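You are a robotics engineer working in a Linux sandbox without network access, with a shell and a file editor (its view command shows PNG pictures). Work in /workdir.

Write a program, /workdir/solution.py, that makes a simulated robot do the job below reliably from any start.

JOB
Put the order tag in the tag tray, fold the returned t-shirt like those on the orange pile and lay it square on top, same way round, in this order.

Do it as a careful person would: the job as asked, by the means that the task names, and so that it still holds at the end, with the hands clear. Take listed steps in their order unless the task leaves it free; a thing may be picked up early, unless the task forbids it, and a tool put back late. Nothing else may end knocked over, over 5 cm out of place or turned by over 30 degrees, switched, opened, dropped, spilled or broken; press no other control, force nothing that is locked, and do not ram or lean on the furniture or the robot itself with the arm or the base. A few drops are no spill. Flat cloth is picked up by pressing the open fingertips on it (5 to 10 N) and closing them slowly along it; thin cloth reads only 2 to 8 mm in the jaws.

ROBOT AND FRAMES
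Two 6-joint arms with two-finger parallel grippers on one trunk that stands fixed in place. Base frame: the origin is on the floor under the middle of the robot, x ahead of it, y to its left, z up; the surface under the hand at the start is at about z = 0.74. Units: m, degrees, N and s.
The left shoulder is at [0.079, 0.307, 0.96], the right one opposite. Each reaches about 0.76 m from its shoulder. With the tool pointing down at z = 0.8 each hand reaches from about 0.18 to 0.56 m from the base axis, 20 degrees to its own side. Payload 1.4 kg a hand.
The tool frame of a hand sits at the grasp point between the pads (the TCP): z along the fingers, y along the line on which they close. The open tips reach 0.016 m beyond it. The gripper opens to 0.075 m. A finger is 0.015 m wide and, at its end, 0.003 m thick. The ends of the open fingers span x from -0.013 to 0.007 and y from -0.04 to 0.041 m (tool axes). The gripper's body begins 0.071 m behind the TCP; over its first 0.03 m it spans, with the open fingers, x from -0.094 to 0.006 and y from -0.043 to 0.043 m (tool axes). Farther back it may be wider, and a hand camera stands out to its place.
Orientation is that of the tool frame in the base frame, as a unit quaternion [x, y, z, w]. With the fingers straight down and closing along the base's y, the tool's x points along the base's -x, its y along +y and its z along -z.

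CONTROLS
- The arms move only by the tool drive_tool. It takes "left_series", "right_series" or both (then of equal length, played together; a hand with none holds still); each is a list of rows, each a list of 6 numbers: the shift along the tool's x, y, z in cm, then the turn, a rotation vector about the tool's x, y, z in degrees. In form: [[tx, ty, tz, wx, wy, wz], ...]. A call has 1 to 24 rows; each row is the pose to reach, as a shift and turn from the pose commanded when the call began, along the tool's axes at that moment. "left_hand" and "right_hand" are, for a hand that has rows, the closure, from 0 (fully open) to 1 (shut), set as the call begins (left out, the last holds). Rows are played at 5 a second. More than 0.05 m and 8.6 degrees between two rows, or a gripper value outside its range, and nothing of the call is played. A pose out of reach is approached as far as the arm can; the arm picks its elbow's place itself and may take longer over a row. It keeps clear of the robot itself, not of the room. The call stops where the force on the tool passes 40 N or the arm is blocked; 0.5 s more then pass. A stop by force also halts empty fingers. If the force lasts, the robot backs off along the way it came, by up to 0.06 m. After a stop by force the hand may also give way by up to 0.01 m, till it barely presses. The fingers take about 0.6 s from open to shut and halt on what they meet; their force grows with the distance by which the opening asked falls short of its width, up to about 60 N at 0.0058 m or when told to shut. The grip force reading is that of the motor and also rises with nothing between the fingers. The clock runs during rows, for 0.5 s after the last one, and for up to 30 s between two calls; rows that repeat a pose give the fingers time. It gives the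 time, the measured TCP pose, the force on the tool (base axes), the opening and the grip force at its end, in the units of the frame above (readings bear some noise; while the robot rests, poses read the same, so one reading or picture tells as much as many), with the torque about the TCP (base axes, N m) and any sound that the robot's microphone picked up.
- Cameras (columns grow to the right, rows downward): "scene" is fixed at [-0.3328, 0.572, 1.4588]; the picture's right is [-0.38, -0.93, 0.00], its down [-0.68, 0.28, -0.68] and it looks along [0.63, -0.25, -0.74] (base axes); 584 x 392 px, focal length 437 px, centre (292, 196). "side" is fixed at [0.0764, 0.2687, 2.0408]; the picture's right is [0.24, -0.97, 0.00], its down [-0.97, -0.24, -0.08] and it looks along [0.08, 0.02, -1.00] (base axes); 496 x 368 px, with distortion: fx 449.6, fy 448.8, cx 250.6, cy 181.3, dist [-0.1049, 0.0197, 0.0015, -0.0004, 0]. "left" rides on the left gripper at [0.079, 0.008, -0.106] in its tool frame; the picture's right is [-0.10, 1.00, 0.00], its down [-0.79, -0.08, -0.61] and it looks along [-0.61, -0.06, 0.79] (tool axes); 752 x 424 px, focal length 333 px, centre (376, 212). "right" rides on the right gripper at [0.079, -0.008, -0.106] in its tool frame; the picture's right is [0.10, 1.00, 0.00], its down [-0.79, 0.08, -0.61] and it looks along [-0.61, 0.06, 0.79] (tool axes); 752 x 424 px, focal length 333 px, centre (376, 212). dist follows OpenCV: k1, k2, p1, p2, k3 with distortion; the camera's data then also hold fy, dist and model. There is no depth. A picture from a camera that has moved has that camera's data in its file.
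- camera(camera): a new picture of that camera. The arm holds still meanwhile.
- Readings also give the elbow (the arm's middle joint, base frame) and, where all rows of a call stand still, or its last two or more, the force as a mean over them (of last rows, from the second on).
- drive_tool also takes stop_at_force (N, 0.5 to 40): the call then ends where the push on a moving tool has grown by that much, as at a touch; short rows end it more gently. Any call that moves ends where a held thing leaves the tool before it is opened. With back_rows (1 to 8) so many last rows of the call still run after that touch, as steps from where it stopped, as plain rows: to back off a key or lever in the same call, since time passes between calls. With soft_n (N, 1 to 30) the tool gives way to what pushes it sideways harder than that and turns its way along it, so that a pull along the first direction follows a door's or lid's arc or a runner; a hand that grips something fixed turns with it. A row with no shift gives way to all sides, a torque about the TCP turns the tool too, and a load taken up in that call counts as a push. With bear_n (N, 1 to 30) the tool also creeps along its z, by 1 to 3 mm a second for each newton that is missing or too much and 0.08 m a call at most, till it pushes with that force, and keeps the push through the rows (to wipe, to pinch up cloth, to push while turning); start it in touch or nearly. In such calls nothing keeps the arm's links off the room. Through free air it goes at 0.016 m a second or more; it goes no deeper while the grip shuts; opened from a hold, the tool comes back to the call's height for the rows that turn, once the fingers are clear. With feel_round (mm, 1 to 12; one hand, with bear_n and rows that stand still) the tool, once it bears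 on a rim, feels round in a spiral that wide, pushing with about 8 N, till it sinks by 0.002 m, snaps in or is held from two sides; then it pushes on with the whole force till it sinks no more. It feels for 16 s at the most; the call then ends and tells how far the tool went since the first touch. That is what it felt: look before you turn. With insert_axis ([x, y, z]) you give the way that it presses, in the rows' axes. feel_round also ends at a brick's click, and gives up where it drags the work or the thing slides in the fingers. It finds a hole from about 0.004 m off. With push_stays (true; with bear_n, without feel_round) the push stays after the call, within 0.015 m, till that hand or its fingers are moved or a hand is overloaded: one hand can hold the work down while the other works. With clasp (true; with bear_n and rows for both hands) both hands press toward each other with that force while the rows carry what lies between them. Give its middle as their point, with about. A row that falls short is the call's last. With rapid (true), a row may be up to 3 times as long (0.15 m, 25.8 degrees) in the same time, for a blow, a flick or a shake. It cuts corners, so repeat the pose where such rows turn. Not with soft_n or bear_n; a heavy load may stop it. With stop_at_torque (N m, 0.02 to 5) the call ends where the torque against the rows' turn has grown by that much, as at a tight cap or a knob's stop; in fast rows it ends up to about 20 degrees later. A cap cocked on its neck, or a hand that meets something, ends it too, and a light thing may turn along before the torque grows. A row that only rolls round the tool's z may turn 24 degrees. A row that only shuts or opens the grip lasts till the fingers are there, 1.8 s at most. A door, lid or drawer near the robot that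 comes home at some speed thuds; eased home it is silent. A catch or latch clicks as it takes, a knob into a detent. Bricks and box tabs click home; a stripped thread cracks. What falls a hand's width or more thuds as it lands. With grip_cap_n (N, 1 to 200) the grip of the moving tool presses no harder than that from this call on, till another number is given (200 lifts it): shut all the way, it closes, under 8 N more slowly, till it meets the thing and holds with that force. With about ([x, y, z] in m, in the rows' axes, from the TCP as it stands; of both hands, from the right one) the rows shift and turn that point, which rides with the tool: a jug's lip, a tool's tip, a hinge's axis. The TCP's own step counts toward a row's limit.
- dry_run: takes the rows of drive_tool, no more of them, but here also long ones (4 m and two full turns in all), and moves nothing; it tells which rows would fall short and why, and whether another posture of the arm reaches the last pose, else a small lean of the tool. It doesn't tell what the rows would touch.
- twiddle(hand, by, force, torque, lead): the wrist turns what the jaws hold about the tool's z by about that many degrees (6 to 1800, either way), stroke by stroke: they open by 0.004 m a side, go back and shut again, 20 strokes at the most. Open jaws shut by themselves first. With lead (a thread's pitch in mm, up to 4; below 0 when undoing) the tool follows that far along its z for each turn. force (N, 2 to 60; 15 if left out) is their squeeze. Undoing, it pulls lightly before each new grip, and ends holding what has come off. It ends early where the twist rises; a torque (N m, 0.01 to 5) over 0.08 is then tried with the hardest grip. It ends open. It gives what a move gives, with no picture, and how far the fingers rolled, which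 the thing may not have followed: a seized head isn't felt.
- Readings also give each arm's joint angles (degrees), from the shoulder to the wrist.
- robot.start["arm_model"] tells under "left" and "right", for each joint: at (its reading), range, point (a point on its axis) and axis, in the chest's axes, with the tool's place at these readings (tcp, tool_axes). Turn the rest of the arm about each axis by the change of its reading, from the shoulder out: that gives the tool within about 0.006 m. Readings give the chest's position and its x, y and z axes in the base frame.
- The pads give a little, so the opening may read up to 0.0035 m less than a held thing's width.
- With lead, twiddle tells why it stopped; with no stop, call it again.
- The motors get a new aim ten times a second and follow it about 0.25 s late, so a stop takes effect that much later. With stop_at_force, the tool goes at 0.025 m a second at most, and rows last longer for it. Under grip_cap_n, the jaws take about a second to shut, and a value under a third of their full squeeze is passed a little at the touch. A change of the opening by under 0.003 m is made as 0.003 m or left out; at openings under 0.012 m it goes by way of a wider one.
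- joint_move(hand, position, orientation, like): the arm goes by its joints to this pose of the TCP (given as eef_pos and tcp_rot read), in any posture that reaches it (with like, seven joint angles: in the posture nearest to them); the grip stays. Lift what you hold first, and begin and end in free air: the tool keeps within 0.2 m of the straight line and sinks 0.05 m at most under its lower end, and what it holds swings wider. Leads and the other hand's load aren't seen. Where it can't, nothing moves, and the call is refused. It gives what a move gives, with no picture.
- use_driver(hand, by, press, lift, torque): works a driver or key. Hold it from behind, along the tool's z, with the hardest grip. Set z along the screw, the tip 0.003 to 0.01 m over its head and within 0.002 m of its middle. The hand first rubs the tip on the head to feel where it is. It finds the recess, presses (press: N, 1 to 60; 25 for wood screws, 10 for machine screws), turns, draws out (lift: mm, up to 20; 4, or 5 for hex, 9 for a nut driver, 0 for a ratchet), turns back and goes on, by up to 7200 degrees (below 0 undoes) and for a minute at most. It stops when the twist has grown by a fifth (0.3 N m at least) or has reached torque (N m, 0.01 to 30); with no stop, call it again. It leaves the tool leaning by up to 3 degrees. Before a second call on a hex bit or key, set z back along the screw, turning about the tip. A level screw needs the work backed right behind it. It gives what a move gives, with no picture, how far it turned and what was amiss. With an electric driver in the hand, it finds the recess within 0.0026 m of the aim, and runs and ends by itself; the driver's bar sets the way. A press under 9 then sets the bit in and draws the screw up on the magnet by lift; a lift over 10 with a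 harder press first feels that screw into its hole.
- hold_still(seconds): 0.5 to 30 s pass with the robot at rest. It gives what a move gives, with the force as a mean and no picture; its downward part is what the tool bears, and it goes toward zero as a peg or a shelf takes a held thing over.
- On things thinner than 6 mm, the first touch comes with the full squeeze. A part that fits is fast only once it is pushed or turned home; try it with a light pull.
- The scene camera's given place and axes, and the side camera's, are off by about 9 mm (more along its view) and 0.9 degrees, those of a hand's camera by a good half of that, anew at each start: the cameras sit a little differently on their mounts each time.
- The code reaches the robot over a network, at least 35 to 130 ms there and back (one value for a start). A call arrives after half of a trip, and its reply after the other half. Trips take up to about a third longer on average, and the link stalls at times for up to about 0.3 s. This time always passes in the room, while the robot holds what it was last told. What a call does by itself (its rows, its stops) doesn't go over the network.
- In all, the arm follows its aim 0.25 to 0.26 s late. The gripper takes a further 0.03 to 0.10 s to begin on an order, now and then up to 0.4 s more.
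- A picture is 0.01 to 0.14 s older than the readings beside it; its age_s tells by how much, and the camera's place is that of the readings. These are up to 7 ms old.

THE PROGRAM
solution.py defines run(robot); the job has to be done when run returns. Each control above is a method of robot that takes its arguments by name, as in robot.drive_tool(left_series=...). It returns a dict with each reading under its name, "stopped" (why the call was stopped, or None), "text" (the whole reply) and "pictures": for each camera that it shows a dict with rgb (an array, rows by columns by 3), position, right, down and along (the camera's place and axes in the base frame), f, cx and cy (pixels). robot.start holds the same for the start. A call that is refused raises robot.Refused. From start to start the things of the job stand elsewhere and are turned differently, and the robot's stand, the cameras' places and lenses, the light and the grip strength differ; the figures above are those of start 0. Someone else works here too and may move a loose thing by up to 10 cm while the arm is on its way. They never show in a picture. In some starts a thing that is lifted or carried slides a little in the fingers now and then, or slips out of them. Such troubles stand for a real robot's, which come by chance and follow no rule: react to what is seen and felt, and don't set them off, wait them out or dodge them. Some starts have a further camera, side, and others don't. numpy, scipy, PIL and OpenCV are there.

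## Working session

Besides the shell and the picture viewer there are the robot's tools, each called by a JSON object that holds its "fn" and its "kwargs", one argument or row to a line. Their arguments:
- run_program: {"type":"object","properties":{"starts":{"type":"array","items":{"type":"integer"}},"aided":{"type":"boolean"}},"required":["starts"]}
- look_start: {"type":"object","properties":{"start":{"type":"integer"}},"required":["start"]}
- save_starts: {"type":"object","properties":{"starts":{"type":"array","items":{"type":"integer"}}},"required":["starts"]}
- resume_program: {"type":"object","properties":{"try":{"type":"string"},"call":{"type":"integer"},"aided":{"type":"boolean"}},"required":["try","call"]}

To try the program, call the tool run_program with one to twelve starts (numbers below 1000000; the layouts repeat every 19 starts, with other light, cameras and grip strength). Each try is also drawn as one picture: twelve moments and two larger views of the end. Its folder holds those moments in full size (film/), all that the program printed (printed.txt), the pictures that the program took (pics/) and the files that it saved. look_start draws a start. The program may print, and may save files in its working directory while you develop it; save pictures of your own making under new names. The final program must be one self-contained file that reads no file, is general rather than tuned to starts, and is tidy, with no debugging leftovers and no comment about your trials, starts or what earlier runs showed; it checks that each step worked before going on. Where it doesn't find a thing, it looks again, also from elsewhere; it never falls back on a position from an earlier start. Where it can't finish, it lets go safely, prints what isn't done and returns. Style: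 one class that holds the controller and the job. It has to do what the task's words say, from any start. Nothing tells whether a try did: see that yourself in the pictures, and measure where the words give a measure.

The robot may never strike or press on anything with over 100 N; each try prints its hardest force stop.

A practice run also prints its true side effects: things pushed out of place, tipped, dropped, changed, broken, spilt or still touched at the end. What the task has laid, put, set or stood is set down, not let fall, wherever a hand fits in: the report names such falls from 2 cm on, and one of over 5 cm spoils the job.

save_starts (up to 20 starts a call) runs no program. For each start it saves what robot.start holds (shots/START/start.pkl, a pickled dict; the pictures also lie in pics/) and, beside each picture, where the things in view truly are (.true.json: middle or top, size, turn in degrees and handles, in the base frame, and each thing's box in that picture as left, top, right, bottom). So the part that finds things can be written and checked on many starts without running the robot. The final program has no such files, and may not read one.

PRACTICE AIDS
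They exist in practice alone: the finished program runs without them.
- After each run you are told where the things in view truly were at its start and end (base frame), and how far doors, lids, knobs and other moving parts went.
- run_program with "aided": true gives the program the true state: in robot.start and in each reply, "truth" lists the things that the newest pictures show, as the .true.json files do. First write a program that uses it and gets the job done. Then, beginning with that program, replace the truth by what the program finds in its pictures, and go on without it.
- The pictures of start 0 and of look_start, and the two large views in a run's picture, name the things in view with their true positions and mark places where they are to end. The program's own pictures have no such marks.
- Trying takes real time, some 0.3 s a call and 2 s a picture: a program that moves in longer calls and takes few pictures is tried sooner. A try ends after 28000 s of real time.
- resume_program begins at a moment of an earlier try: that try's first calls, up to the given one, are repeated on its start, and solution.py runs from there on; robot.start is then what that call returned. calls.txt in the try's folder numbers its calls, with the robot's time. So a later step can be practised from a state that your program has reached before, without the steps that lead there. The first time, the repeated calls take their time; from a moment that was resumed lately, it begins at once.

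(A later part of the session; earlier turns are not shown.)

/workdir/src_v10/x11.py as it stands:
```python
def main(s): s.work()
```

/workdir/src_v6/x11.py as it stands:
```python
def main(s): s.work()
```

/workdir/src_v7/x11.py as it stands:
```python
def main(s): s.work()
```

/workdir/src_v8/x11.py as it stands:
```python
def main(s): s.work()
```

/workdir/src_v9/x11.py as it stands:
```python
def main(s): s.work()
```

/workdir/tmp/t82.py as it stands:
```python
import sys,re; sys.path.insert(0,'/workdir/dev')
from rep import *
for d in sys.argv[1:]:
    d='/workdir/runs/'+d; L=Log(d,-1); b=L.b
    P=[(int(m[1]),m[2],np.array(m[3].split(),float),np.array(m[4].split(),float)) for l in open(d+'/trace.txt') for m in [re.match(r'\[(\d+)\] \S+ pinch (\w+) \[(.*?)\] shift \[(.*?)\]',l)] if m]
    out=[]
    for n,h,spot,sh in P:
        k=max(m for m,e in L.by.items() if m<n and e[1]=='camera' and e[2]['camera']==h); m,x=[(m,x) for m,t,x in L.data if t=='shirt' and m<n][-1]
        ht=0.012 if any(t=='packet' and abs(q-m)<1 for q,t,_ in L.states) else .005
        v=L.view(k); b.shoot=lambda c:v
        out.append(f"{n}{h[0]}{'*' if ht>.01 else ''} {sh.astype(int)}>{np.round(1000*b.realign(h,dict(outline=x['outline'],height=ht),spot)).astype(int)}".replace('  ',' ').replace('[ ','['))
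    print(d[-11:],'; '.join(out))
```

```bash
cd /workdir; cat src/f_pile.py; cat dev/rep.py
```

```text
    # ---------------------------------------------------------- sliding the pile

    def view_pile(self, hands, spread=1):
        pile = self.places['pile']
        return [self.peek(hand, self.lookout(hand, pile, swing * spread, 0.14, 0.32, -2 * swing))
                for hand in hands or [self.nearer_hand(pile)] for swing in (-10, 10)]

    def fit_pile(self, views, guess):
        """The pile's place near a guess, turned so that the print lies on its proper side; or None."""
        terms = [(np.arange(3), lambda place, view=view, eye=self.eye(view), blob=blob:
                  self.shape_misfit(view, eye, 'pile', place, blob), 1.0)
                 for view, blob in self.sightings(views, 'pile', guess, 0.16)]
        if len(terms) < 2:
            return None
        top = self.grid((-0.09, -0.09), (0.091, 0.091), 0.003)
        for _ in range(2):
            fits = [self.adjust(guess + [0, 0, turn], np.array([0.05, 0.05, 60]), terms, np.geomspace(40, 4, 9))
                    for turn in (0, -20, 20)]
            place = max(fits, key=lambda place: sum((1 / (1 + (misfit(place) / 2) ** 2)).sum() for _, misfit, _ in terms))
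            printed = np.vstack([top[self.sample(view, view['labels'], self.to_base(place, top), self.sizes['pile'][2]) == PRINT]
                                 for view in views])
            quarters = round(self.bearing(-printed.mean(axis=0)) / 90) if len(printed) > 200 else 0
            if not quarters:
                break
            guess = np.r_[place[:2], self.wrap(place[2] + 90 * quarters)]
        return place

    def track_pile(self, hands=None):
        """Find the pile again near where it is thought to be: by its print, or else by its shape alone."""
        guess = self.places['pile']
        for attempt in range(1, 4):
            views = self.view_pile(hands, attempt)
            shape = self.fit_pile(views, guess)
            for place in (guess,) if shape is None else (shape, guess):
                sun = self.read_print(views, self.place_in(place, self.sun), self.sizes['pile'][2])
                if sun is not None:
                    turn = self.wrap(sun[2] - self.sun[2])
                    self.places['pile'] = np.r_[self.to_base((*sun[:2], turn), -self.sun[:2]), turn]
                    return
            if shape is not None and self.miss(shape, guess) < 0.06 * attempt:
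                self.places['pile'] = shape
                return
        self.look_for('pile')

    @staticmethod
    def spots_of(places, local):
        """Points given in the frames of many places, in the base frame."""
        turn, local = np.exp(1j * np.radians(places[..., 2])), np.asarray(local)
        spots = places[..., 0] + 1j * places[..., 1] + turn * (local[..., 0] + 1j * local[..., 1])
        return np.stack([spots.real, spots.imag], axis=-1)

    def cramping(self, places, boxes):
        """By how much the pile, at these places, comes too near to boxes, to the table's edge or to the end of reach."""
        spots = self.spots_of(places[..., None, :], PILE_RIM)
        room = np.minimum.reduce([self.outside(box, spots) for box in boxes]).min(axis=-1)
        radius = np.minimum(*(self.radius(hand, places) for hand in HANDS))
        return np.maximum([0.025 - room, 0.07 + self.outside(self.table, places), 0.3 * (radius - 0.61)], 0).sum(axis=0)

    def way_round(self, goal, boxes):
        """The place by way of which the pile slides to a goal, clear of boxes and within reach."""
        start = self.places['pile']
        spots = np.vstack([goal[:2], self.grid((0.1, -0.7), (0.75, 0.5), 0.02).reshape(-1, 2)])
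        vias = np.c_[spots, np.full(len(spots), start[2] + self.wrap(goal[2] - start[2]))]
        cramped = self.cramping(np.vstack([np.linspace(start, vias, 12), np.linspace(vias, vias[0], 12)]), boxes)
        first, second = (np.linalg.norm(spots - end[:2], axis=1) for end in (start, goal))
        radius = np.minimum(*(self.radius(hand, spots) for hand in HANDS))
        cost = (first + second + 10 * cramped.max(axis=0) + 10 * np.maximum(np.abs(radius - 0.42) - 0.17, 0)
                + 10 * np.maximum(0.12 - self.outside(MOUNTING_PLATE, spots), 0) + (first < 0.06))
        cost[1:] += 0.12
        cost[0] -= first[0] < 0.06
        return vias[cost.argmin()]

    def plan_slide(self, goal, most_tilt):
        """A hand and its poses, with the open fingertips on one spot of the pile all the way to a goal; or None."""
        start = self.places['pile']
        places = np.linspace(start, goal, 5)
        hand = min(HANDS, key=lambda hand: self.radius(hand, places).max())
        outward, turns = self.azimuth(hand, places[self.radius(hand, places).argmax()]), places[:, 2] - places[2, 2]
        lead, options = 0.03 * self.direction(self.bearing(goal - start)), []
        for local, swing in itertools.product(self.grid((-0.07, -0.06), (0.071, 0.061), 0.01).reshape(-1, 2), range(-30, 31, 15)):
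            spots, headings = self.spots_of(places, local), outward + swing + turns
            # The pull shifts the press ahead; too near the pile's edge, or the table's, that tips the shirts.
            margin = min(-self.outside((*place, *SIZES['pile'][:2]), spot + side * self.direction(heading + 90) + ahead)
                         for place, spot, heading in zip(places[::4], spots[::4], headings[::4])
                         for side in (-SLIDE_OPENING / 2, SLIDE_OPENING / 2) for ahead in (0, lead))
            if margin > 0.028 and self.room(spots, ()).min() > 0.105:
                stretch = max(self.radius(hand, spots).max() - 0.48, 0)
                options.append((stretch - 1.5 * min(margin, 0.045) + 0.1 * np.linalg.norm(local) + 1e-4 * abs(swing), spots, headings))
        for _, spots, headings in sorted(options, key=lambda option: option[0])[:25]:
            poses = [self.level_stance(hand, self.point(spot, SIZES['pile'][2] + 0.006), [heading], most_tilt)
                     for spot, heading in zip(spots, headings)]
            if all(poses) and self.within_joints(hand, poses[-1][0] + np.r_[lead, -0.02], poses[-1][1]):
                return hand, [(self.point(spot, SIZES['pile'][2]) - FINGER_TIP * axes[:, 2], axes)
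                              for spot, (_, axes) in zip(spots, poses)]
        return None

    def plan_drag(self, goal, boxes):
        """The hand and poses that drag the pile as far towards a goal as it safely goes; or None."""
        start = self.places['pile']
        leg = self.way_round(goal, boxes) - start
        return next(filter(None, (
            self.plan_slide(start + share * leg * [1, 1, turned], most_tilt)
            for most_tilt, share, turned in itertools.product((22, 30), (1, 0.85, 0.7, 0.55, 0.4, 0.25), (1, 0.4))
            if share * np.linalg.norm(leg[:2]) > 0.06)), None)

    def bear_down(self, hand, shift, axes):
        """Shift a pressing hand's aim, deeper or less deep as its force asks for; whether it followed."""
        deeper = np.clip((SLIDE_PRESS - self.reading[hand + '_wrist_force'][2]) / 1500, -0.005, 0.006)
        return self.move({hand: [(self.aimed(hand)[0] + np.r_[shift, -deeper], axes)]}, 0.06, lag=0.08)

    def drag_pile(self, hand, way):
        """Press on the pile so firmly that it slides as one, and lead it along a way."""
        position, axes = way[0]
        self.travel(hand, self.shifted(hand, (position + 0.035 * UP, axes), (0, 0)), 0.16, SLIDE_OPENING)
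        self.holding[hand] = True
        self.move({hand: [self.correct(hand, (position + 0.004 * UP, axes))]}, 0.06)
        for _ in range(12):
            if self.reading[hand + '_wrist_force'][2] > SLIDE_PRESS - 2:
                break
            self.bear_down(hand, (0, 0), axes)
        run = (way[-1][0] - position)[:2]
        # The loaded arm gives, so the fingertips stay a little behind their reading.
        goal = self.actual(hand)[0][:2] + run * (1 + 0.012 / np.linalg.norm(run))
        for _ in range(50):
            left = goal - self.actual(hand)[0][:2]
            distance = np.linalg.norm(left)
            step = min(distance, 0.02)
            share = np.clip(1 - (distance - step) / np.linalg.norm(run), 0, 0.999) * (len(way) - 1)
            axes = self.between(way[int(share)], way[int(share) + 1], share % 1)[1]
            if (distance < 0.005 or not self.bear_down(hand, left * step / distance, axes)
                    or self.reading[hand + '_wrist_force'][2] < 0.45 * SLIDE_PRESS):
                break
        # The sideways pull is let off first, or the top shirt would slip as the press eases.
        position, axes = self.actual(hand)[0], self.aimed(hand)[1]
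        self.move({hand: [(np.r_[position[:2], self.aimed(hand)[0][2]], axes)]}, 0.06, lag=0.08)
        self.holding[hand] = False
        self.move({hand: [self.shifted(hand, (position + rise * UP, axes), (0, 0)) for rise in (0.005, 0.08)]}, 0.1)
        self.places['pile'] = self.places['pile'] + np.r_[run - (goal - position[:2]), self.wrap(
            self.bearing(axes[:, 1]) - self.bearing(way[0][1][:, 1]))]

    def push_attitudes(self):
        """Tool axes, best first, in which only the shut fingertips lead along x, each with the TCP's offset."""
        options, normals = [], np.r_[self.direction(np.array([-10, 10])), np.zeros((1, 2))]
        for lean, towards, roll in itertools.product(range(6, 55, 6), range(-80, 81, 20), range(0, 360, 15)):
            axes = self.turn(2, towards) @ self.turn(1, -lean) @ self.turn(2, roll) @ TOOL_DOWN
            end, body = FINGER_END @ axes.T, FINGER_BODY @ axes.T
            lead, floor = end[end[:, 0].argmax()], end[:, 2].min()
            gap = ((lead - body) @ normals).min()
            if gap > 0.002 and lead[2] - floor < 0.01 and body[:, 2].min() - floor > 0.004:
                options.append((min(gap, 0.02) - 0.5 * (lead[2] - floor) - 1e-4 * lean, axes,
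                                np.array([-lead[0], -lead[1], 0.005 - floor])))
        return [option[1:] for option in sorted(options, key=lambda option: -option[0])]

    def push_poses(self, spots, normal, check):
        """Poses, all in one attitude, with the fingertips leading along a normal at the spots; or None."""
        turn = self.turn(2, normal)
        for axes, offset in self.push_attitudes:
            poses = [(self.point(spot, 0) + turn @ offset, turn @ axes) for spot in spots]
            if check(*poses):
                return poses
        return None

    def push_reach(self):
        """How far from its shoulder a hand can push, for normals every ten degrees off the arm's direction."""
        reach = np.zeros(37)
        for index in range(19):
            for radius in np.arange(0.7, 0.2, -0.015):
                if self.push_poses([BASE['left'][:2] + (radius, 0)], 10 * index,
                                   lambda pose: self.within_joints('left', *pose)):
                    reach[index] = reach[36 - index] = radius
                    break
        return reach

    def push_moves(self):
        """Pushes in the pile's frame, as rows: contact, normal, the fingertips' stroke, and the pile's shift and turn."""
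        rows = []
        for normal, offset, slant, length in itertools.product(
                (0, 90, 180, 270), (-0.07, -0.045, -0.02, 0.0, 0.02, 0.045, 0.07), (-15, 0), (0.02, 0.045, 0.08)):
            depth, span = PILE_FOOT / 2 if normal % 180 == 0 else PILE_FOOT[::-1] / 2
            start = np.array([-depth, offset * span / 0.1])
            stroke, place, contact = length * self.direction(slant * np.sign(offset)), np.zeros(3), start.copy()
            for _ in range(8):
                # Quasi-static pushing: the force keeps within the friction cone, and the tip slides if it has to.
                step, lever = self.to_local((0, 0, place[2]), stroke / 8), np.array([-contact[1], contact[0]])
                mobility = np.eye(2) + np.outer(lever, lever) / PILE_GYRATION ** 2
                force = np.linalg.solve(mobility, step)
                force = np.array([1.0, np.clip(force[1] / force[0], -PUSH_FRICTION, PUSH_FRICTION)])
                force *= step[0] / (mobility @ force)[0]
                contact[1] += step[1] - (mobility @ force)[1]
                place = np.r_[self.to_base(place, force), place[2] + np.degrees(lever @ force / PILE_GYRATION ** 2)]
            if (offset or not slant) and abs(place[2]) < 26 and abs(contact[1]) < span - 0.012:
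                frame = (0, 0, normal)
                rows.append([*self.to_base(frame, start), normal + place[2] / 2, *self.to_base(frame, stroke),
                             *self.to_base(frame, place[:2]), place[2]])
        return np.array(rows)

    def push_margin(self, hand, places, move):
        """How far within a hand's reach a push is, at these places of the pile."""
        margins = []
        for share in (-0.2, 1.0):
            spots = self.spots_of(places, move[:2] + share * move[3:5])
            away = spots - BASE[hand][:2]
            off = (places[..., 2] + move[2] - np.degrees(np.arctan2(away[..., 1], away[..., 0]))) % 360
            margins += [np.interp(off, np.arange(0, 361, 10), self.push_reach) - 0.015 - self.radius(hand, spots),
                        self.radius(hand, spots) - 0.22, self.outside(MOUNTING_PLATE, spots) - 0.09]
        return np.minimum.reduce(margins)

    def push_price(self, places, move, boxes):
        """What a push costs at these places of the pile; without end where the hands lack reach or room for it."""
        behind = [self.spots_of(places, move[:2] - back * self.direction(move[2])) for back in (0.025, 0.06, 0.09)]
        margin = np.minimum.reduce([np.maximum(*(self.push_margin(hand, places, move) for hand in HANDS)),
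                                    -self.outside(self.table, behind[0]) - 0.012, self.outside(self.wall(), behind[2]) - 0.085,
                                    *(self.outside(box, spots) - 0.025 for box in boxes for spots in behind[:2])])
        return np.where(margin > 0, PUSH_COST + 2 * np.maximum(0.025 - margin, 0), np.inf)

    def pushed(self, places, move):
        return np.concatenate([self.spots_of(places, move[5:7]), places[..., 2:] + move[7]], axis=-1)

    def miss(self, places, goal):
        """How far the pile is from a goal at these places, its turn included."""
        return np.linalg.norm(places[..., :2] - goal[:2], axis=-1) + 0.0012 * np.abs(self.wrap(places[..., 2] - goal[2]))

    def push_outlook(self, goal, boxes):
        """A function that tells for places of the pile how far from a goal it will end, the pushes' cost included."""
        start, step = self.places['pile'], np.array([0.015, 0.015, 7.5])
        ends = np.array([start, [*goal[:2], start[2] + self.wrap(goal[2] - start[2])]])
        low, high = ends[1] - step * np.ceil((ends[1] - ends.min(axis=0)) / step + (12, 12, 8)), ends.max(axis=0) + step * (12, 12, 8)
        places = np.stack(np.meshgrid(*map(np.arange, low, high, step), indexing='ij'), axis=-1)
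        cramped = 4 * np.maximum(self.cramping(places, boxes) - self.cramping(ends, boxes).max(), 0)
        outlook, free = self.miss(places, goal) + cramped, cramped < 0.1

        def look_up(places):
            cells = np.c_[places[:, :2], start[2] + self.wrap(places[:, 2] - start[2])] - low
            return ndimage.map_coordinates(outlook, (cells / step).T, order=1, cval=1.0)
        pushes = []
        for move in self.push_moves:
            price = self.push_price(places[free], move, boxes) + cramped[free]
            cells = tuple(index[price < np.inf] for index in np.nonzero(free))
            pushes.append((cells, price[price < np.inf], ((self.pushed(places[cells], move) - low) / step).T))
        for _ in range(8):
            for cells, price, arrivals in pushes:
                outlook[cells] = np.minimum(outlook[cells], price + ndimage.map_coordinates(outlook, arrivals, order=1, cval=1.0))
        return look_up

    def plan_pushes(self, goal, boxes, outlook):
        """The pushes that are better than leaving the pile where it is, best first, with what they come to."""
        place = self.places['pile'][None]
        totals = [self.push_price(place, move, boxes)[0] + outlook(self.pushed(place, move))[0] for move in self.push_moves]
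        return [(totals[index], self.push_moves[index]) for index in np.argsort(totals) if totals[index] < self.miss(place[0], goal)]

    def feel_table(self, hand, pose):
        """Touch the table at a pose; how far above it the fingertips then seem to be."""
        self.touch_down({hand: pose}, 6)
        position, axes = self.actual(hand)
        return np.clip((position + FINGER_END @ axes.T)[:, 2].min() - TABLE_Z, -0.01, 0.012)

    def push_pile(self, move):
        """Make a push with the shut fingertips against the lowest shirt; False if no hand can."""
        place = self.places['pile']
        contact, normal = self.to_base(place, move[:2]), place[2] + move[2]
        stroke, back = self.to_base((0, 0, place[2]), move[3:5]), -0.03 * self.direction(normal)
        side = round(move[2] / 90) % 4
        slack = self.push_slack.get(side, 0.008)
        touch = contact + slack * self.direction(normal)
        for hand in sorted(HANDS, key=lambda hand: -self.push_margin(hand, place, move)):
            poses = self.push_poses([contact + back, touch, touch + stroke], normal, lambda first, second, last: (
                self.reaches(hand, *first) and self.reaches(hand, *second) and self.reaches(hand, *last, ['tray'])))
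            above = poses and self.lean(hand, poses[0][0] + 0.09 * UP, poses[0][1])
            if not above:
                continue
            self.travel(hand, above, 0.15, 0.0)
            floor = self.feel_table(hand, (poses[0][0] - 0.003 * UP, poses[0][1]))
            poses = [(position + floor * UP, axes) for position, axes in poses]
            pushed = (self.move({hand: [(poses[0][0] + rise * UP, poses[0][1]) for rise in (0.02, 0.012)]}, 0.12)
                      and self.move({hand: [self.correct(hand, poses[0])]}, 0.08)
                      and self.move({hand: [self.correct(hand, pose) for pose in poses[1:]]}, 0.07))
            position, axes = self.aimed(hand)
            self.move({hand: [self.lean(hand, position + np.r_[back, rise], axes) for rise in (0.01, 0.1)]}, 0.15)
            expected = self.places['pile'] = self.pushed(place, move) if pushed else place
            self.track_pile()
            lost = (expected - self.places['pile'])[:2] @ self.direction(normal)
            self.push_slack[side] = np.clip(slack + 0.6 * lost * pushed, 0.0, 0.03)
            return True
        return False

    def slide_pile(self, goal, boxes=(), tolerance=0.02):
        """Bring the pile to a place, round boxes, looking after each move; whether it is there."""
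        boxes = [*boxes, self.box_of('tray'), (*MOUNTING_PLATE[:3], *np.subtract(MOUNTING_PLATE[3:5], 0.04))]
        drags = 0 if self.sizes['pile'] == LOADED_PILE else MOST_DRAGS  # a press would spoil the t-shirt on top
        outlook, prospects, futile, stuck = None, [], set(), False
        for _ in range(MOST_PUSHES):
            place = self.places['pile']
            miss = self.miss(place, goal)
            if miss < tolerance + 0.01 * stuck:
                break
            far = np.linalg.norm(place[:2] - goal[:2]) > 0.12
            drag = drags and (far or stuck and miss > 0.045) and self.plan_drag(goal, boxes)
            if drag:
                self.drag_pile(*drag)
                self.track_pile()
                drags, outlook, prospects, stuck = drags - 1, None, [], False
                continue
            outlook = outlook or self.push_outlook(goal, boxes)
            for prospect, move in self.plan_pushes(goal, boxes, outlook)[:30]:
                if tuple(move[:2]) not in futile and self.push_pile(move):
                    prospects.append(prospect)
                    futile = futile | {tuple(move[:2])} if self.miss(self.places['pile'], place) < 0.004 else set()
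                    stuck = min(prospects[-3:]) > min(prospects[:-3], default=np.inf) - 0.004
                    break
            else:
                if stuck:
                    break
                stuck = True
        return self.miss(self.places['pile'], goal) < tolerance + 0.02

    # -------------------------------------------------------------------- piling

    def plan_carry(self, shirt, packet):
        """Waypoints that take the folded t-shirt by the corners of its fold and draw it up on the pile; or None."""
        pile, top = self.places['pile'], SIZES['pile'][2]
        spots = self.corner_spots(shirt, (*packet[:2], packet[2] + 180), 0.005, 0.016)
        width = np.linalg.norm(spots['left'] - spots['right']) + 0.004
        way = [(0, 0), (0, 0.03), (0.08, 0.1), (0.25, 0.15), (0.55, 0.15), (0.78, 0.115), (0.92, top + 0.03), (1, top + 0.018)]
        tips = {hand: [self.point(spots[hand] + share * (self.to_base(pile, (-0.086, side * width)) - spots[hand]), height)
                       for share, height in way] for hand, side in zip(HANDS, (0.5, -0.5))}
        turns = [self.turn(2, min(1, 1.5 * share) * self.wrap(pile[2] - packet[2])) for share, _ in way]
        return self.plan_hold(tips, turns, packet[2] + 90)

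    def carry_to_pile(self, shirt, packet):
        """Lay the folded t-shirt on the pile; False if the fingers got no hold of it."""
        ways = self.plan_carry(shirt, packet)
        if ways is None:
            raise RuntimeError('the folded t-shirt is out of reach')
        shifts = self.pinch({hand: way[0] for hand, way in ways.items()}, shirt, 0.05)
        if shifts:
            self.sizes['pile'] = LOADED_PILE
            if not self.move({hand: [self.shifted(hand, pose, (shifts[hand] - shifts[self.other(hand)]) / 2)
                                     for pose in way[1:]] for hand, way in ways.items()}, 0.1):
                raise RuntimeError('the t-shirt has slipped on its way to the pile')
        self.let_go(HANDS, opening=0.035)
        return bool(shifts)

    def inspect_pile(self):
        """Note the t-shirt's print on the pile, to track the pile by; whether the t-shirt lies square."""
        pile, views = self.places['pile'], self.view_pile(HANDS)
        local = self.grid((-0.17, -0.15), (0.17, 0.15), CELL)
        seen = np.array([self.sample(view, view['labels'], self.to_base(pile, local), LOADED_PILE[2]) for view in views])
        cloth = local[((seen == CLOTH).sum(axis=0) > 2) & ~(seen == TABLE).any(axis=0)]
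        overhang = (self.outside((0, 0, 0, *PILE_FOOT), cloth) > 0.018 + self.leniency).sum() * CELL ** 2
        printed = np.vstack([local[(labels == PRINT) & (self.outside((0, 0, 0, *PILE_FOOT), local) < 0.02)] for labels in seen])
        if len(printed) * CELL ** 2 < 0.001 * len(views):
            return False
        self.sun = np.r_[np.median(printed, axis=0), 0.0]
        sun = self.read_print(views, self.place_in(pile, self.sun), LOADED_PILE[2])
        if sun is not None:
            self.sun = np.r_[self.to_local(pile, sun), self.wrap(sun[2] - pile[2])]
        return (np.abs(self.sun - PILE_SUN) < (0.028 + self.leniency, 0.026 + self.leniency, 13)).all() and overhang < 3e-4

    def take_off_pile(self):
        """Lift a t-shirt that lies badly on the pile off it again."""
        for spot in self.to_base(self.places['pile'], [(-0.02, 0.0), (0.06, 0.0), (0.0, 0.05), (0.0, -0.05)]):
            hand = self.nearer_hand(spot)
            pose = self.level_stance(hand, self.point(spot, LOADED_PILE[2] + FINGER_TIP),
                                     self.azimuth(hand, spot) + np.array([0, -30, 30]))
            if pose:
                self.travel(hand, self.lean(hand, pose[0] + 0.04 * UP, pose[1]), 0.17, 0.05)
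                self.close_on_cloth({hand: pose}, 7)
                if self.has_cloth(hand):
                    self.trail(hand, [(spot, 0.2), (spot, 0.48)])
                    break
                self.let_go([hand])
        self.sizes['pile'], self.sun = SIZES['pile'], np.array(PILE_SUN)
"""offline access to a logged try"""
import sys; sys.path.insert(0,'/workdir/dev')
from fake import *
import glob
np.set_printoptions(precision=3,suppress=True,linewidth=200)
M=module()
def entries(d):
    out=[]
    with open(d+'/log.pkl','rb') as f:
        while True:
            try: out.append(pickle.load(f))
            except EOFError: return out
class One:
    def __init__(s,start): s.start=start
    def camera(s,camera): return s.next
class Log:
    def __init__(s,d,state=None):
        s.E=entries(d); st=dict(s.E[0][3]); st['pictures']={c:{'rgb':cv2.imread(f'{d}/pics/000_{c}.png')[:,:,::-1]} for c in s.E[0][4] if os.path.exists(f'{d}/pics/000_{c}.png')}; s.rob=One(st); s.b=M.ShirtFolder(s.rob)
        s.states=[(e[0],e[2],e[3]) for e in s.E if e[1]=='state']; s.shots=[e[0] for e in s.E if e[1]=='camera']; s.by={e[0]:e for e in s.E if e[1] not in('state','start','data')}
        s.data=[(e[0],e[2],e[3]) for e in s.E if e[1]=='data']
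        s.truth={}
        for e in s.by.values():
            for t in e[3].get('truth') or []:
                if not(t['name'].startswith('folded') and t['centre'][2]<0.785): s.truth.setdefault(t['name'],t)
        if state is not None: s.use(state)
    def use(s,i):
        for k,v in s.states[i][2].items():
            if k!='truth': setattr(s.b,k,v)
        s.b.errors={k:np.r_[v,np.zeros(17)][:17] for k,v in s.b.errors.items()}
    def view(s,n):
        s.b.reading=([s.rob.start]+[x[3] for k,x in s.by.items() if k<n and 'left_eef_pos' in x[3]])[-1]
        e=s.by[n]; c=e[2]['camera']; r=dict(e[3]); p=dict(r['pictures'][c]); p['rgb']=cv2.imdecode(p['rgb'],1)[:,:,::-1].copy(); r['pictures']={c:p}; s.rob.next=r
        v=s.b.shoot(c); v['n']=n; v['truth']=r.get('truth'); return v
    def views(s,a=0,b=1e9): return [s.view(n) for n in s.shots if a<=n<=b]
PAL=np.array([[60,60,60],[130,130,60],[255,60,0],[0,110,255],[0,255,255],[200,230,255]],'u1')
def tile(T,cols):
    h=max(t.shape[0] for t in T); w=max(t.shape[1] for t in T); T=[np.pad(t,((0,h-t.shape[0]),(0,w-t.shape[1]),(0,0))) for t in T]
    while len(T)%cols: T.append(0*T[0])
    return np.vstack([np.hstack(T[i:i+cols]) for i in range(0,len(T),cols)])
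def save(T,cols,scale=1,name='m'):
    im=tile(T,cols); cv2.imwrite(f'/workdir/tmp/{name}.png',cv2.resize(im,None,fx=scale,fy=scale,interpolation=cv2.INTER_AREA))
```

```bash
cd /workdir; ./mk.sh src/x11.py; sed -i "s/v=L.view(k); b.shoot=lambda c:v/b.__dict__.pop('shoot',None); v=L.view(k); b.shoot=lambda c:v/" tmp/t82.py; cd dev; OMP_NUM_THREADS=1 python ../tmp/t82.py 037_start59 037_start75 037_start60 037_start68
```

```text
037_start59 125l [-3 -1]>[-2 -1]; 125r [0 -5]>[-1 -5]; 160l [2 4]>[2 4]; 160r [-1 -3]>[0 -2]; 193l [1 0]>[-2 1]; 193r [1 -2]>[2 -2]; 227l [1 3]>[0 2]; 227r [-6 -3]>[-8 -5]; 260l [-1 1]>[-1 1]; 260r [-4 -6]>[-4 -5]; 294l [18 2]>[15 2]; 294r [-3 -7]>[-5 -7]; 325l [0 2]>[0 2]; 325r [-1 -2]>[-1 -2]; 358l [-2 2]>[-4 2]; 358r [-4 -4]>[-6 -3]; 392l [3 -8]>[2 -6]; 392r [-11 -8]>[-13 -8]; 419l [-1 2]>[-4 1]; 419r [-2 -7]>[-3 -10]; 446l [1 0]>[2 -2]; 446r [0 -6]>[1 -7]; 472l* [-4 11]>[-2 1]; 472r* [-1 -10]>[0 -6]; 498l* [-4 13]>[-3 3]; 498r* [-1 -11]>[2 -7]; 524l* [-4 13]>[-3 2]; 524r* [0 -12]>[2 -7]; 548l* [-2 8]>[-3 0]; 548r* [0 -13]>[2 -9]; 767l* [-2 7]>[-2 2]; 767r* [-1 -7]>[0 -7]; 946l [-1 3]>[0 3]; 946r [-4 -3]>[-3 -2]; 978l [0 4]>[-1 4]; 978r [-1 -3]>[0 -2]; 1010l [1 2]>[0 2]; 1010r [-4 -5]>[-5 -5]
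037_start75 133l [11 5]>[9 4]; 133r [4 -8]>[4 -8]; 163l [-3 3]>[-5 3]; 163r [2 -9]>[0 -9]; 195l [-3 0]>[-6 0]; 195r [0 -6]>[-2 -6]; 226r [-4 -7]>[-7 -7]; 251r [-4 -8]>[-7 -8]; 274r [-2 -8]>[-5 -8]; 304l [-2 6]>[-5 5]; 304r [0 -3]>[-1 -5]; 333l [-1 7]>[-2 6]; 333r [1 -2]>[0 -4]; 358l [-6 1]>[-9 1]; 382l [-4 2]>[-4 0]; 409l [2 -1]>[2 -3]; 409r [0 -3]>[1 -5]; 435l* [3 10]>[2 -1]; 435r* [-1 -12]>[1 -4]; 461l* [3 8]>[2 -2]; 461r* [0 -10]>[2 -5]; 487l* [3 9]>[3 -1]; 487r* [-1 -11]>[1 -5]; 513l* [3 10]>[2 -1]; 513r* [0 -11]>[2 -4]; 558l [-4 0]>[-3 0]; 558r [-2 -2]>[-2 -2]; 588l [0 3]>[0 3]; 588r [0 -3]>[0 -2]; 620l [5 -1]>[3 0]; 620r [2 -5]>[-1 -4]; 653l [-2 2]>[-2 1]; 653r [-1 -7]>[0 -6]; 687l [-4 2]>[-6 2]; 687r [-3 -7]>[-6 -7]; 719l [-1 -18]>[0 -17]; 719r [-3 -8]>[-7 -8]; 747l [-3 4]>[-6 3]; 747r [-3 11]>[-2 10]; 774l [4 0]>[5 -1]; 774r [1 0]>[1 0]; 897l* [-4 -3]>[-3 -4]; 897r* [0 -12]>[1 -6]
037_start60 133l [-4 3]>[-2 2]; 133r [-6 -2]>[-8 -2]; 169l [-1 0]>[-1 -1]; 169r [2 2]>[0 1]; 201l [0 0]>[1 0]; 201r [-1 -2]>[0 -2]; 233l [-1 0]>[0 0]; 233r [-1 -2]>[0 -1]; 264l [-3 -3]>[-3 -2]; 264r [0 -3]>[-1 -2]; 296l [-1 0]>[-1 0]; 296r [-1 -2]>[-1 -1]; 330l [-3 3]>[-5 3]; 330r [0 -1]>[-2 -1]; 362l [2 -13]>[2 -11]; 362r [1 3]>[-2 2]; 390l [-3 2]>[-6 2]; 390r [0 16]>[0 13]; 416l [2 3]>[3 1]; 416r [3 2]>[4 3]; 574l* [-4 -2]>[-3 -8]; 574r* [-2 -4]>[-1 -4]
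037_start68 134l [1 3]>[2 2]; 134r [-1 1]>[-2 0]; 165l [4 2]>[3 2]; 165r [0 -1]>[1 -1]; 200l [8 -4]>[5 -3]; 200r [-1 1]>[-1 1]; 233l [1 8]>[-2 8]; 233r [-4 -8]>[-6 -7]; 264l [-6 -4]>[-4 -2]; 264r [-3 -2]>[-4 -1]; 297l [2 1]>[1 0]; 297r [-2 -2]>[-2 -3]; 330l [15 2]>[14 2]; 330r [2 -3]>[0 -3]; 361l [0 1]>[0 0]; 361r [-2 -1]>[-1 -1]; 393l [0 5]>[-3 5]; 393r [-2 -3]>[-4 -3]; 426l [1 -12]>[1 -9]; 426r [-2 -1]>[-5 -2]; 453l [0 3]>[-3 3]; 453r [4 15]>[4 13]; 480l [0 -4]>[1 -4]; 480r [1 1]>[3 1]; 586l* [2 7]>[2 0]; 586r* [-2 -2]>[-2 -2]
```

{"fn": "run_program", "kwargs": {
  "starts": [76,77,82,83,78,79,80,81,85,89,91,94],
  "aided": true
}}

```text
start 76: the program ran to its end; ended at 948 s after 790 calls; force stops 8, the hardest at 45 N; side effects: rn pile was pushed out of place; rn pile was pushed out of place; rn pile was pushed out of place; picture: runs/041_start76/film.png
truly, at the start (base frame, m): order tag middle [0.007, 0.515, 0.749], turned 1.0 degrees; tray top [0.163, 0.573, 0.744], turned -45.0 degrees; returned t-shirt middle [0.397, 0.339, 0.762], its own corners (two of the hem, then the upper outer ends) [[0.373, 0.289, 0.743], [0.397, 0.346, 0.742], [0.462, 0.311, 0.741], [0.291, 0.401, 0.742]], the middle of its top edge [0.411, 0.395, 0.742], 22% lying open; tag tray middle [0.163, 0.573, 0.757], turned -45.0 degrees; folded orange t-shirt middle [0.654, 0.029, 0.792], turned -69.0 degrees; folded orange t-shirt middle [0.657, 0.024, 0.771], turned -67.0 degrees; folded orange t-shirt middle [0.659, 0.033, 0.75], turned -70.0 degrees
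truly, at the end (base frame, m): order tag middle [0.163, 0.575, 0.753], turned -20.0 degrees; tray top [0.163, 0.573, 0.744], turned -45.0 degrees; returned t-shirt middle [0.386, 0.348, 0.762], its own corners (two of the hem, then the upper outer ends) [[0.372, 0.29, 0.742], [0.386, 0.348, 0.742], [0.448, 0.324, 0.741], [0.282, 0.397, 0.741]], the middle of its top edge [0.397, 0.403, 0.742], 20% lying open; tag tray middle [0.163, 0.573, 0.757], turned -45.0 degrees; folded orange t-shirt middle [0.485, 0.665, 0.75], turned -82.0 degrees

start 77: the program ran to its end; ended at 912 s after 601 calls; force stops 1, the hardest at 40 N; side effects: rn tray was pushed out of place; picture: runs/041_start77/film.png
truly, at the start (base frame, m): order tag middle [0.455, -0.061, 0.749], turned 67.0 degrees; tray top [0.6, -0.139, 0.744], turned 154.0 degrees; returned t-shirt middle [0.317, -0.415, 0.762], its own corners (two of the hem, then the upper outer ends) [[0.265, -0.396, 0.743], [0.324, -0.414, 0.742], [0.297, -0.482, 0.741], [0.367, -0.303, 0.742]], the middle of its top edge [0.374, -0.423, 0.742], 22% lying open; folded orange t-shirt middle [0.177, -0.623, 0.792], turned -102.0 degrees; folded orange t-shirt middle [0.175, -0.633, 0.771], turned -101.0 degrees; folded orange t-shirt middle [0.182, -0.628, 0.75], turned -104.0 degrees
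truly, at the end (base frame, m): order tag middle [0.46, -0.656, 0.753], turned 17.0 degrees; tray top [0.47, -0.657, 0.744], turned 154.0 degrees; returned t-shirt middle [0.459, -0.27, 0.747], its own corners (two of the hem, then the upper outer ends) [[0.473, -0.481, 0.753], [0.685, -0.419, 0.742], [0.571, -0.117, 0.745], [0.302, -0.193, 0.752]], the middle of its top edge [0.36, -0.131, 0.742], 79% lying open; folded orange t-shirt middle [0.176, -0.621, 0.792], turned -104.0 degrees; folded orange t-shirt middle [0.174, -0.634, 0.771], turned -101.0 degrees; folded orange t-shirt middle [0.181, -0.629, 0.75], turned -104.0 degrees; tag tray middle [0.47, -0.657, 0.757], turned 154.0 degrees

start 82: the program ran to its end; ended at 698 s after 471 calls; force stops 1, the hardest at 40 N; side effects: rn tray was pushed out of place; picture: runs/041_start82/film.png
truly, at the start (base frame, m): order tag middle [0.358, -0.201, 0.749], turned -40.0 degrees; tray top [0.611, -0.144, 0.744], turned 47.0 degrees; returned t-shirt middle [0.305, -0.424, 0.762], its own corners (two of the hem, then the upper outer ends) [[0.251, -0.412, 0.743], [0.312, -0.421, 0.742], [0.294, -0.493, 0.741], [0.339, -0.305, 0.742]], the middle of its top edge [0.363, -0.423, 0.742], 22% lying open; tag tray middle [0.611, -0.144, 0.757], turned 47.0 degrees
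truly, at the end (base frame, m): order tag middle [0.412, -0.716, 0.753], turned -152.0 degrees; tray top [0.416, -0.716, 0.744], turned 61.0 degrees; returned t-shirt middle [0.493, -0.318, 0.746], its own corners (two of the hem, then the upper outer ends) [[0.493, -0.579, 0.746], [0.715, -0.427, 0.752], [0.596, -0.09, 0.742], [0.329, -0.339, 0.741]], the middle of its top edge [0.383, -0.176, 0.742], 86% lying open; folded orange t-shirt middle [0.092, -0.699, 0.792], turned -148.0 degrees; folded orange t-shirt middle [0.083, -0.71, 0.771], turned -146.0 degrees; folded orange t-shirt middle [0.092, -0.71, 0.75], turned -149.0 degrees; tag tray middle [0.416, -0.716, 0.757], turned 61.0 degrees

start 83: the program ran to its end; ended at 1528 s after 1151 calls; force stops 5, the hardest at 60 N; side effects: rn pile was pushed out of place; rn tray was pushed out of place; rn pile was pushed out of place; rn pile is still touched; picture: runs/041_start83/film.png
truly, at the start (base frame, m): order tag middle [0.062, 0.477, 0.749], turned 97.0 degrees; tray top [0.163, 0.573, 0.744], turned -45.0 degrees; returned t-shirt middle [0.438, 0.234, 0.762], its own corners (two of the hem, then the upper outer ends) [[0.426, 0.18, 0.743], [0.436, 0.241, 0.742], [0.507, 0.223, 0.741], [0.319, 0.268, 0.742]], the middle of its top edge [0.437, 0.292, 0.742], 22% lying open; tag tray middle [0.163, 0.573, 0.757], turned -45.0 degrees; folded orange t-shirt middle [0.661, 0.065, 0.792], turned -13.0 degrees; folded orange t-shirt middle [0.671, 0.064, 0.771], turned -11.0 degrees; folded orange t-shirt middle [0.667, 0.07, 0.75], turned -14.0 degrees
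truly, at the end (base frame, m): order tag middle [0.114, 0.619, 0.753], turned 71.0 degrees; tray top [0.105, 0.612, 0.744], turned -45.0 degrees; returned t-shirt middle [0.42, 0.687, 0.756], its own corners (two of the hem, then the upper outer ends) [[0.53, 0.656, 0.771], [0.509, 0.631, 0.768], [0.443, 0.673, 0.749], [0.407, 0.691, 0.76]], the middle of its top edge [0.501, 0.65, 0.762], 24% lying open; folded orange t-shirt middle [0.33, 0.518, 0.781], turned -31.0 degrees; folded orange t-shirt middle [0.207, 0.456, 0.75], turned -41.0 degrees; folded orange t-shirt middle [0.196, 0.458, 0.771], turned -39.0 degrees; tag tray middle [0.105, 0.612, 0.757], turned -45.0 degrees

start 78: the program ran to its end; ended at 915 s after 608 calls; force stops 2, the hardest at 40 N; side effects: rn pile was pushed out of place; picture: runs/041_start78/film.png
truly, at the start (base frame, m): order tag middle [0.247, 0.316, 0.749], turned -34.0 degrees; tray top [0.426, 0.266, 0.744], turned -46.0 degrees; returned t-shirt middle [0.374, -0.103, 0.762], its own corners (two of the hem, then the upper outer ends) [[0.319, -0.107, 0.743], [0.38, -0.099, 0.742], [0.382, -0.173, 0.741], [0.375, 0.02, 0.742]], the middle of its top edge [0.429, -0.087, 0.742], 22% lying open; tag tray middle [0.426, 0.266, 0.757], turned -46.0 degrees
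truly, at the end (base frame, m): order tag middle [0.434, 0.262, 0.753], turned -93.0 degrees; tray top [0.429, 0.264, 0.744], turned -46.0 degrees; returned t-shirt middle [0.497, -0.305, 0.816], its own corners (two of the hem, then the upper outer ends) [[0.596, -0.257, 0.812], [0.599, -0.326, 0.813], [0.5, -0.309, 0.808], [0.444, -0.297, 0.808]], the middle of its top edge [0.605, -0.284, 0.809], 26% lying open; tag tray middle [0.429, 0.264, 0.757], turned -46.0 degrees; folded orange t-shirt middle [0.507, -0.301, 0.792], turned -82.0 degrees; folded orange t-shirt middle [0.516, -0.304, 0.771], turned -79.0 degrees; folded orange t-shirt middle [0.518, -0.3, 0.75], turned -81.0 degrees
Not done: put pile back (a place is out of reach).

start 79: the program ran to its end; ended at 883 s after 591 calls; force stops 0; side effects: rn tray was pushed out of place; order tag was let fall 4 cm into its place; picture: runs/041_start79/film.png
truly, at the start (base frame, m): order tag middle [0.508, 0.039, 0.749], turned 97.0 degrees; tray top [0.57, 0.19, 0.744], turned -90.0 degrees; returned t-shirt middle [0.52, -0.23, 0.762], its own corners (two of the hem, then the upper outer ends) [[0.484, -0.273, 0.743], [0.521, -0.223, 0.742], [0.576, -0.273, 0.741], [0.432, -0.145, 0.742]], the middle of its top edge [0.547, -0.179, 0.742], 22% lying open; tag tray middle [0.57, 0.19, 0.757], turned -90.0 degrees
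truly, at the end (base frame, m): order tag middle [0.587, 0.328, 0.753], turned 95.0 degrees; tray top [0.583, 0.362, 0.744], turned -89.0 degrees; returned t-shirt middle [0.487, 0.003, 0.747], its own corners (two of the hem, then the upper outer ends) [[0.715, 0.129, 0.752], [0.711, -0.124, 0.742], [0.43, -0.127, 0.741], [0.353, 0.167, 0.749]], the middle of its top edge [0.288, -0.014, 0.744], 83% lying open; folded orange t-shirt middle [0.542, -0.622, 0.792], turned -115.0 degrees; folded orange t-shirt middle [0.54, -0.627, 0.771], turned -113.0 degrees

start 80: the program ran to its end; ended at 1186 s after 795 calls; force stops 0; side effects: rn tray was pushed out of place; picture: runs/041_start80/film.png
truly, at the start (base frame, m): order tag middle [0.39, 0.147, 0.749], turned 71.0 degrees; tray top [0.52, 0.24, 0.744], turned -90.0 degrees; returned t-shirt middle [0.519, -0.112, 0.762], its own corners (two of the hem, then the upper outer ends) [[0.477, -0.148, 0.743], [0.522, -0.106, 0.742], [0.567, -0.163, 0.741], [0.447, -0.013, 0.742]], the middle of its top edge [0.554, -0.066, 0.742], 22% lying open; tag tray middle [0.52, 0.24, 0.757], turned -90.0 degrees
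truly, at the end (base frame, m): order tag middle [0.519, 0.389, 0.753], turned 40.0 degrees; tray top [0.518, 0.392, 0.744], turned -90.0 degrees; returned t-shirt middle [0.404, 0.001, 0.756], its own corners (two of the hem, then the upper outer ends) [[0.389, 0.136, 0.75], [0.362, -0.128, 0.764], [0.373, -0.054, 0.745], [0.373, 0.099, 0.758]], the middle of its top edge [0.397, 0.015, 0.768], 27% lying open; folded orange t-shirt middle [0.552, -0.478, 0.792], turned -108.0 degrees; folded orange t-shirt middle [0.552, -0.488, 0.771], turned -107.0 degrees; tag tray middle [0.518, 0.392, 0.757], turned -90.0 degrees; folded orange t-shirt middle [0.559, -0.482, 0.75], turned -109.0 degrees; ear plug box middle [0.38, 0.773, 0.783], turned -88.0 degrees

start 81: the program ran to its end; ended at 1297 s after 871 calls; force stops 0; side effects: rn pile was pushed out of place; picture: runs/041_start81/film.png
truly, at the start (base frame, m): order tag middle [0.308, -0.063, 0.749], turned -10.0 degrees; tray top [0.406, 0.225, 0.744], turned -5.0 degrees; returned t-shirt middle [0.447, -0.23, 0.762], its own corners (two of the hem, then the upper outer ends) [[0.392, -0.236, 0.743], [0.453, -0.226, 0.742], [0.458, -0.299, 0.741], [0.443, -0.107, 0.742]], the middle of its top edge [0.502, -0.212, 0.742], 22% lying open; tag tray middle [0.406, 0.225, 0.757], turned -5.0 degrees; folded orange t-shirt middle [0.497, -0.552, 0.792], turned -106.0 degrees; folded orange t-shirt middle [0.498, -0.564, 0.771], turned -105.0 degrees; folded orange t-shirt middle [0.505, -0.557, 0.75], turned -108.0 degrees
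truly, at the end (base frame, m): order tag middle [0.414, 0.223, 0.753], turned 79.0 degrees; tray top [0.409, 0.224, 0.744], turned -5.0 degrees; returned t-shirt middle [0.351, -0.188, 0.816], its own corners (two of the hem, then the upper outer ends) [[0.426, -0.143, 0.806], [0.465, -0.197, 0.822], [0.35, -0.26, 0.817], [0.323, -0.118, 0.814]], the middle of its top edge [0.453, -0.127, 0.807], 25% lying open; ear plug box middle [0.38, 0.673, 0.783], turned -88.0 degrees; ear plug box middle [0.47, 0.673, 0.783], turned -88.0 degrees; folded orange t-shirt middle [0.348, -0.158, 0.792], turned -62.0 degrees; tag tray middle [0.409, 0.224, 0.757], turned -5.0 degrees; folded orange t-shirt middle [0.366, -0.178, 0.771], turned -63.0 degrees; loose tea box middle [0.38, 0.759, 0.786], turned -90.0 degrees; folded orange t-shirt middle [0.368, -0.173, 0.75], turned -64.0 degrees
Not done: put pile back (a place is out of reach).

start 85: the program ran to its end; ended at 532 s after 447 calls; force stops 0; side effects: none; picture: runs/041_start85/film.png
truly, at the start (base frame, m): order tag middle [0.377, 0.306, 0.749], turned -157.0 degrees; tray top [0.57, 0.24, 0.744], turned -90.0 degrees; returned t-shirt middle [0.564, -0.151, 0.762], its own corners (two of the hem, then the upper outer ends) [[0.509, -0.155, 0.743], [0.57, -0.147, 0.742], [0.573, -0.22, 0.741], [0.563, -0.028, 0.742]], the middle of its top edge [0.619, -0.134, 0.742], 22% lying open; tag tray middle [0.57, 0.24, 0.757], turned -90.0 degrees; folded orange t-shirt middle [0.526, -0.443, 0.792], turned -66.0 degrees; folded orange t-shirt middle [0.532, -0.452, 0.771], turned -65.0 degrees
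truly, at the end (base frame, m): order tag middle [0.402, 0.343, 0.76], turned 124.0 degrees; tray top [0.57, 0.24, 0.744], turned -90.0 degrees; returned t-shirt middle [0.564, -0.151, 0.762], its own corners (two of the hem, then the upper outer ends) [[0.509, -0.155, 0.743], [0.57, -0.147, 0.742], [0.573, -0.22, 0.741], [0.563, -0.028, 0.742]], the middle of its top edge [0.619, -0.134, 0.742], 22% lying open; folded orange t-shirt middle [0.526, -0.443, 0.792], turned -66.0 degrees; folded orange t-shirt middle [0.532, -0.452, 0.771], turned -65.0 degrees; folded orange t-shirt middle [0.535, -0.443, 0.75], turned -67.0 degrees; ear plug box middle [0.43, 0.773, 0.783], turned -88.0 degrees
Not done: put tag in tray (the tag is not in the tray).
Not begun: fold and pile.

start 89: the program ran to its end; ended at 1017 s after 682 calls; force stops 0; side effects: rn pile was pushed out of place; picture: runs/041_start89/film.png
truly, at the start (base frame, m): order tag middle [0.33, 0.279, 0.749], turned -76.0 degrees; tray top [0.52, 0.24, 0.744], turned -90.0 degrees; returned t-shirt middle [0.403, -0.171, 0.762], its own corners (two of the hem, then the upper outer ends) [[0.35, -0.187, 0.743], [0.408, -0.166, 0.742], [0.427, -0.237, 0.741], [0.376, -0.051, 0.742]], the middle of its top edge [0.454, -0.143, 0.742], 22% lying open; ear plug box middle [0.38, 0.773, 0.783], turned -88.0 degrees; ear plug box middle [0.47, 0.773, 0.783], turned -88.0 degrees; tag tray middle [0.52, 0.24, 0.757], turned -90.0 degrees; loose tea box middle [0.38, 0.859, 0.786], turned -90.0 degrees
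truly, at the end (base frame, m): order tag middle [0.525, 0.241, 0.753], turned -96.0 degrees; tray top [0.523, 0.243, 0.744], turned -90.0 degrees; returned t-shirt middle [0.512, -0.263, 0.816], its own corners (two of the hem, then the upper outer ends) [[0.587, -0.172, 0.813], [0.608, -0.238, 0.813], [0.521, -0.321, 0.811], [0.459, -0.242, 0.817]], the middle of its top edge [0.602, -0.212, 0.817], 27% lying open; ear plug box middle [0.38, 0.773, 0.783], turned -88.0 degrees; folded orange t-shirt middle [0.524, -0.256, 0.792], turned -60.0 degrees
Not done: put pile back (a place is out of reach).

start 91: the program ran to its end; ended at 858 s after 608 calls; force stops 0; side effects: rn tray was pushed out of place; picture: runs/041_start91/film.png
truly, at the start (base frame, m): order tag middle [0.422, 0.035, 0.749], turned 90.0 degrees; tray top [0.47, 0.19, 0.744], turned -90.0 degrees; returned t-shirt middle [0.434, -0.149, 0.762], its own corners (two of the hem, then the upper outer ends) [[0.396, -0.189, 0.743], [0.436, -0.142, 0.742], [0.487, -0.194, 0.741], [0.352, -0.058, 0.742]], the middle of its top edge [0.464, -0.099, 0.742], 22% lying open; tag tray middle [0.47, 0.19, 0.757], turned -90.0 degrees
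truly, at the end (base frame, m): order tag middle [0.479, 0.354, 0.753], turned 77.0 degrees; tray top [0.472, 0.353, 0.744], turned -89.0 degrees; returned t-shirt middle [0.396, -0.01, 0.744], its own corners (two of the hem, then the upper outer ends) [[0.604, 0.154, 0.742], [0.618, -0.141, 0.75], [0.27, -0.189, 0.751], [0.276, 0.218, 0.741]], the middle of its top edge [0.209, -0.022, 0.742], 91% lying open; folded orange t-shirt middle [0.409, -0.625, 0.792], turned -115.0 degrees; folded orange t-shirt middle [0.408, -0.63, 0.771], turned -114.0 degrees; ear plug box middle [0.33, 0.723, 0.783], turned -88.0 degrees; folded orange t-shirt middle [0.415, -0.625, 0.75], turned -116.0 degrees; tag tray middle [0.472, 0.353, 0.757], turned -89.0 degrees; ear plug box middle [0.42, 0.723, 0.783], turned -88.0 degrees; loose tea box middle [0.33, 0.809, 0.786], turned -90.0 degrees

start 94: the program ran to its end; ended at 873 s after 586 calls; force stops 1, the hardest at 40 N; side effects: rn pile was pushed out of place; picture: runs/041_start94/film.png
truly, at the start (base frame, m): order tag middle [0.335, 0.177, 0.749], turned -40.0 degrees; tray top [0.514, 0.204, 0.744], turned -177.0 degrees; returned t-shirt middle [0.466, -0.232, 0.762], its own corners (two of the hem, then the upper outer ends) [[0.416, -0.257, 0.743], [0.47, -0.226, 0.742], [0.5, -0.293, 0.741], [0.419, -0.118, 0.742]], the middle of its top edge [0.511, -0.196, 0.742], 22% lying open; tag tray middle [0.514, 0.204, 0.757], turned -177.0 degrees
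truly, at the end (base frame, m): order tag middle [0.522, 0.202, 0.753], turned -100.0 degrees; tray top [0.521, 0.204, 0.744], turned -177.0 degrees; returned t-shirt middle [0.422, -0.176, 0.818], its own corners (two of the hem, then the upper outer ends) [[0.465, -0.073, 0.804], [0.513, -0.147, 0.812], [0.425, -0.18, 0.807], [0.396, -0.18, 0.807]], the middle of its top edge [0.498, -0.099, 0.804], 26% lying open; folded orange t-shirt middle [0.433, -0.196, 0.792], turned -71.0 degrees; folded orange t-shirt middle [0.456, -0.212, 0.771], turned -65.0 degrees; folded orange t-shirt middle [0.45, -0.193, 0.75], turned -65.0 degrees
Not done: put pile back (a place is out of reach).
```

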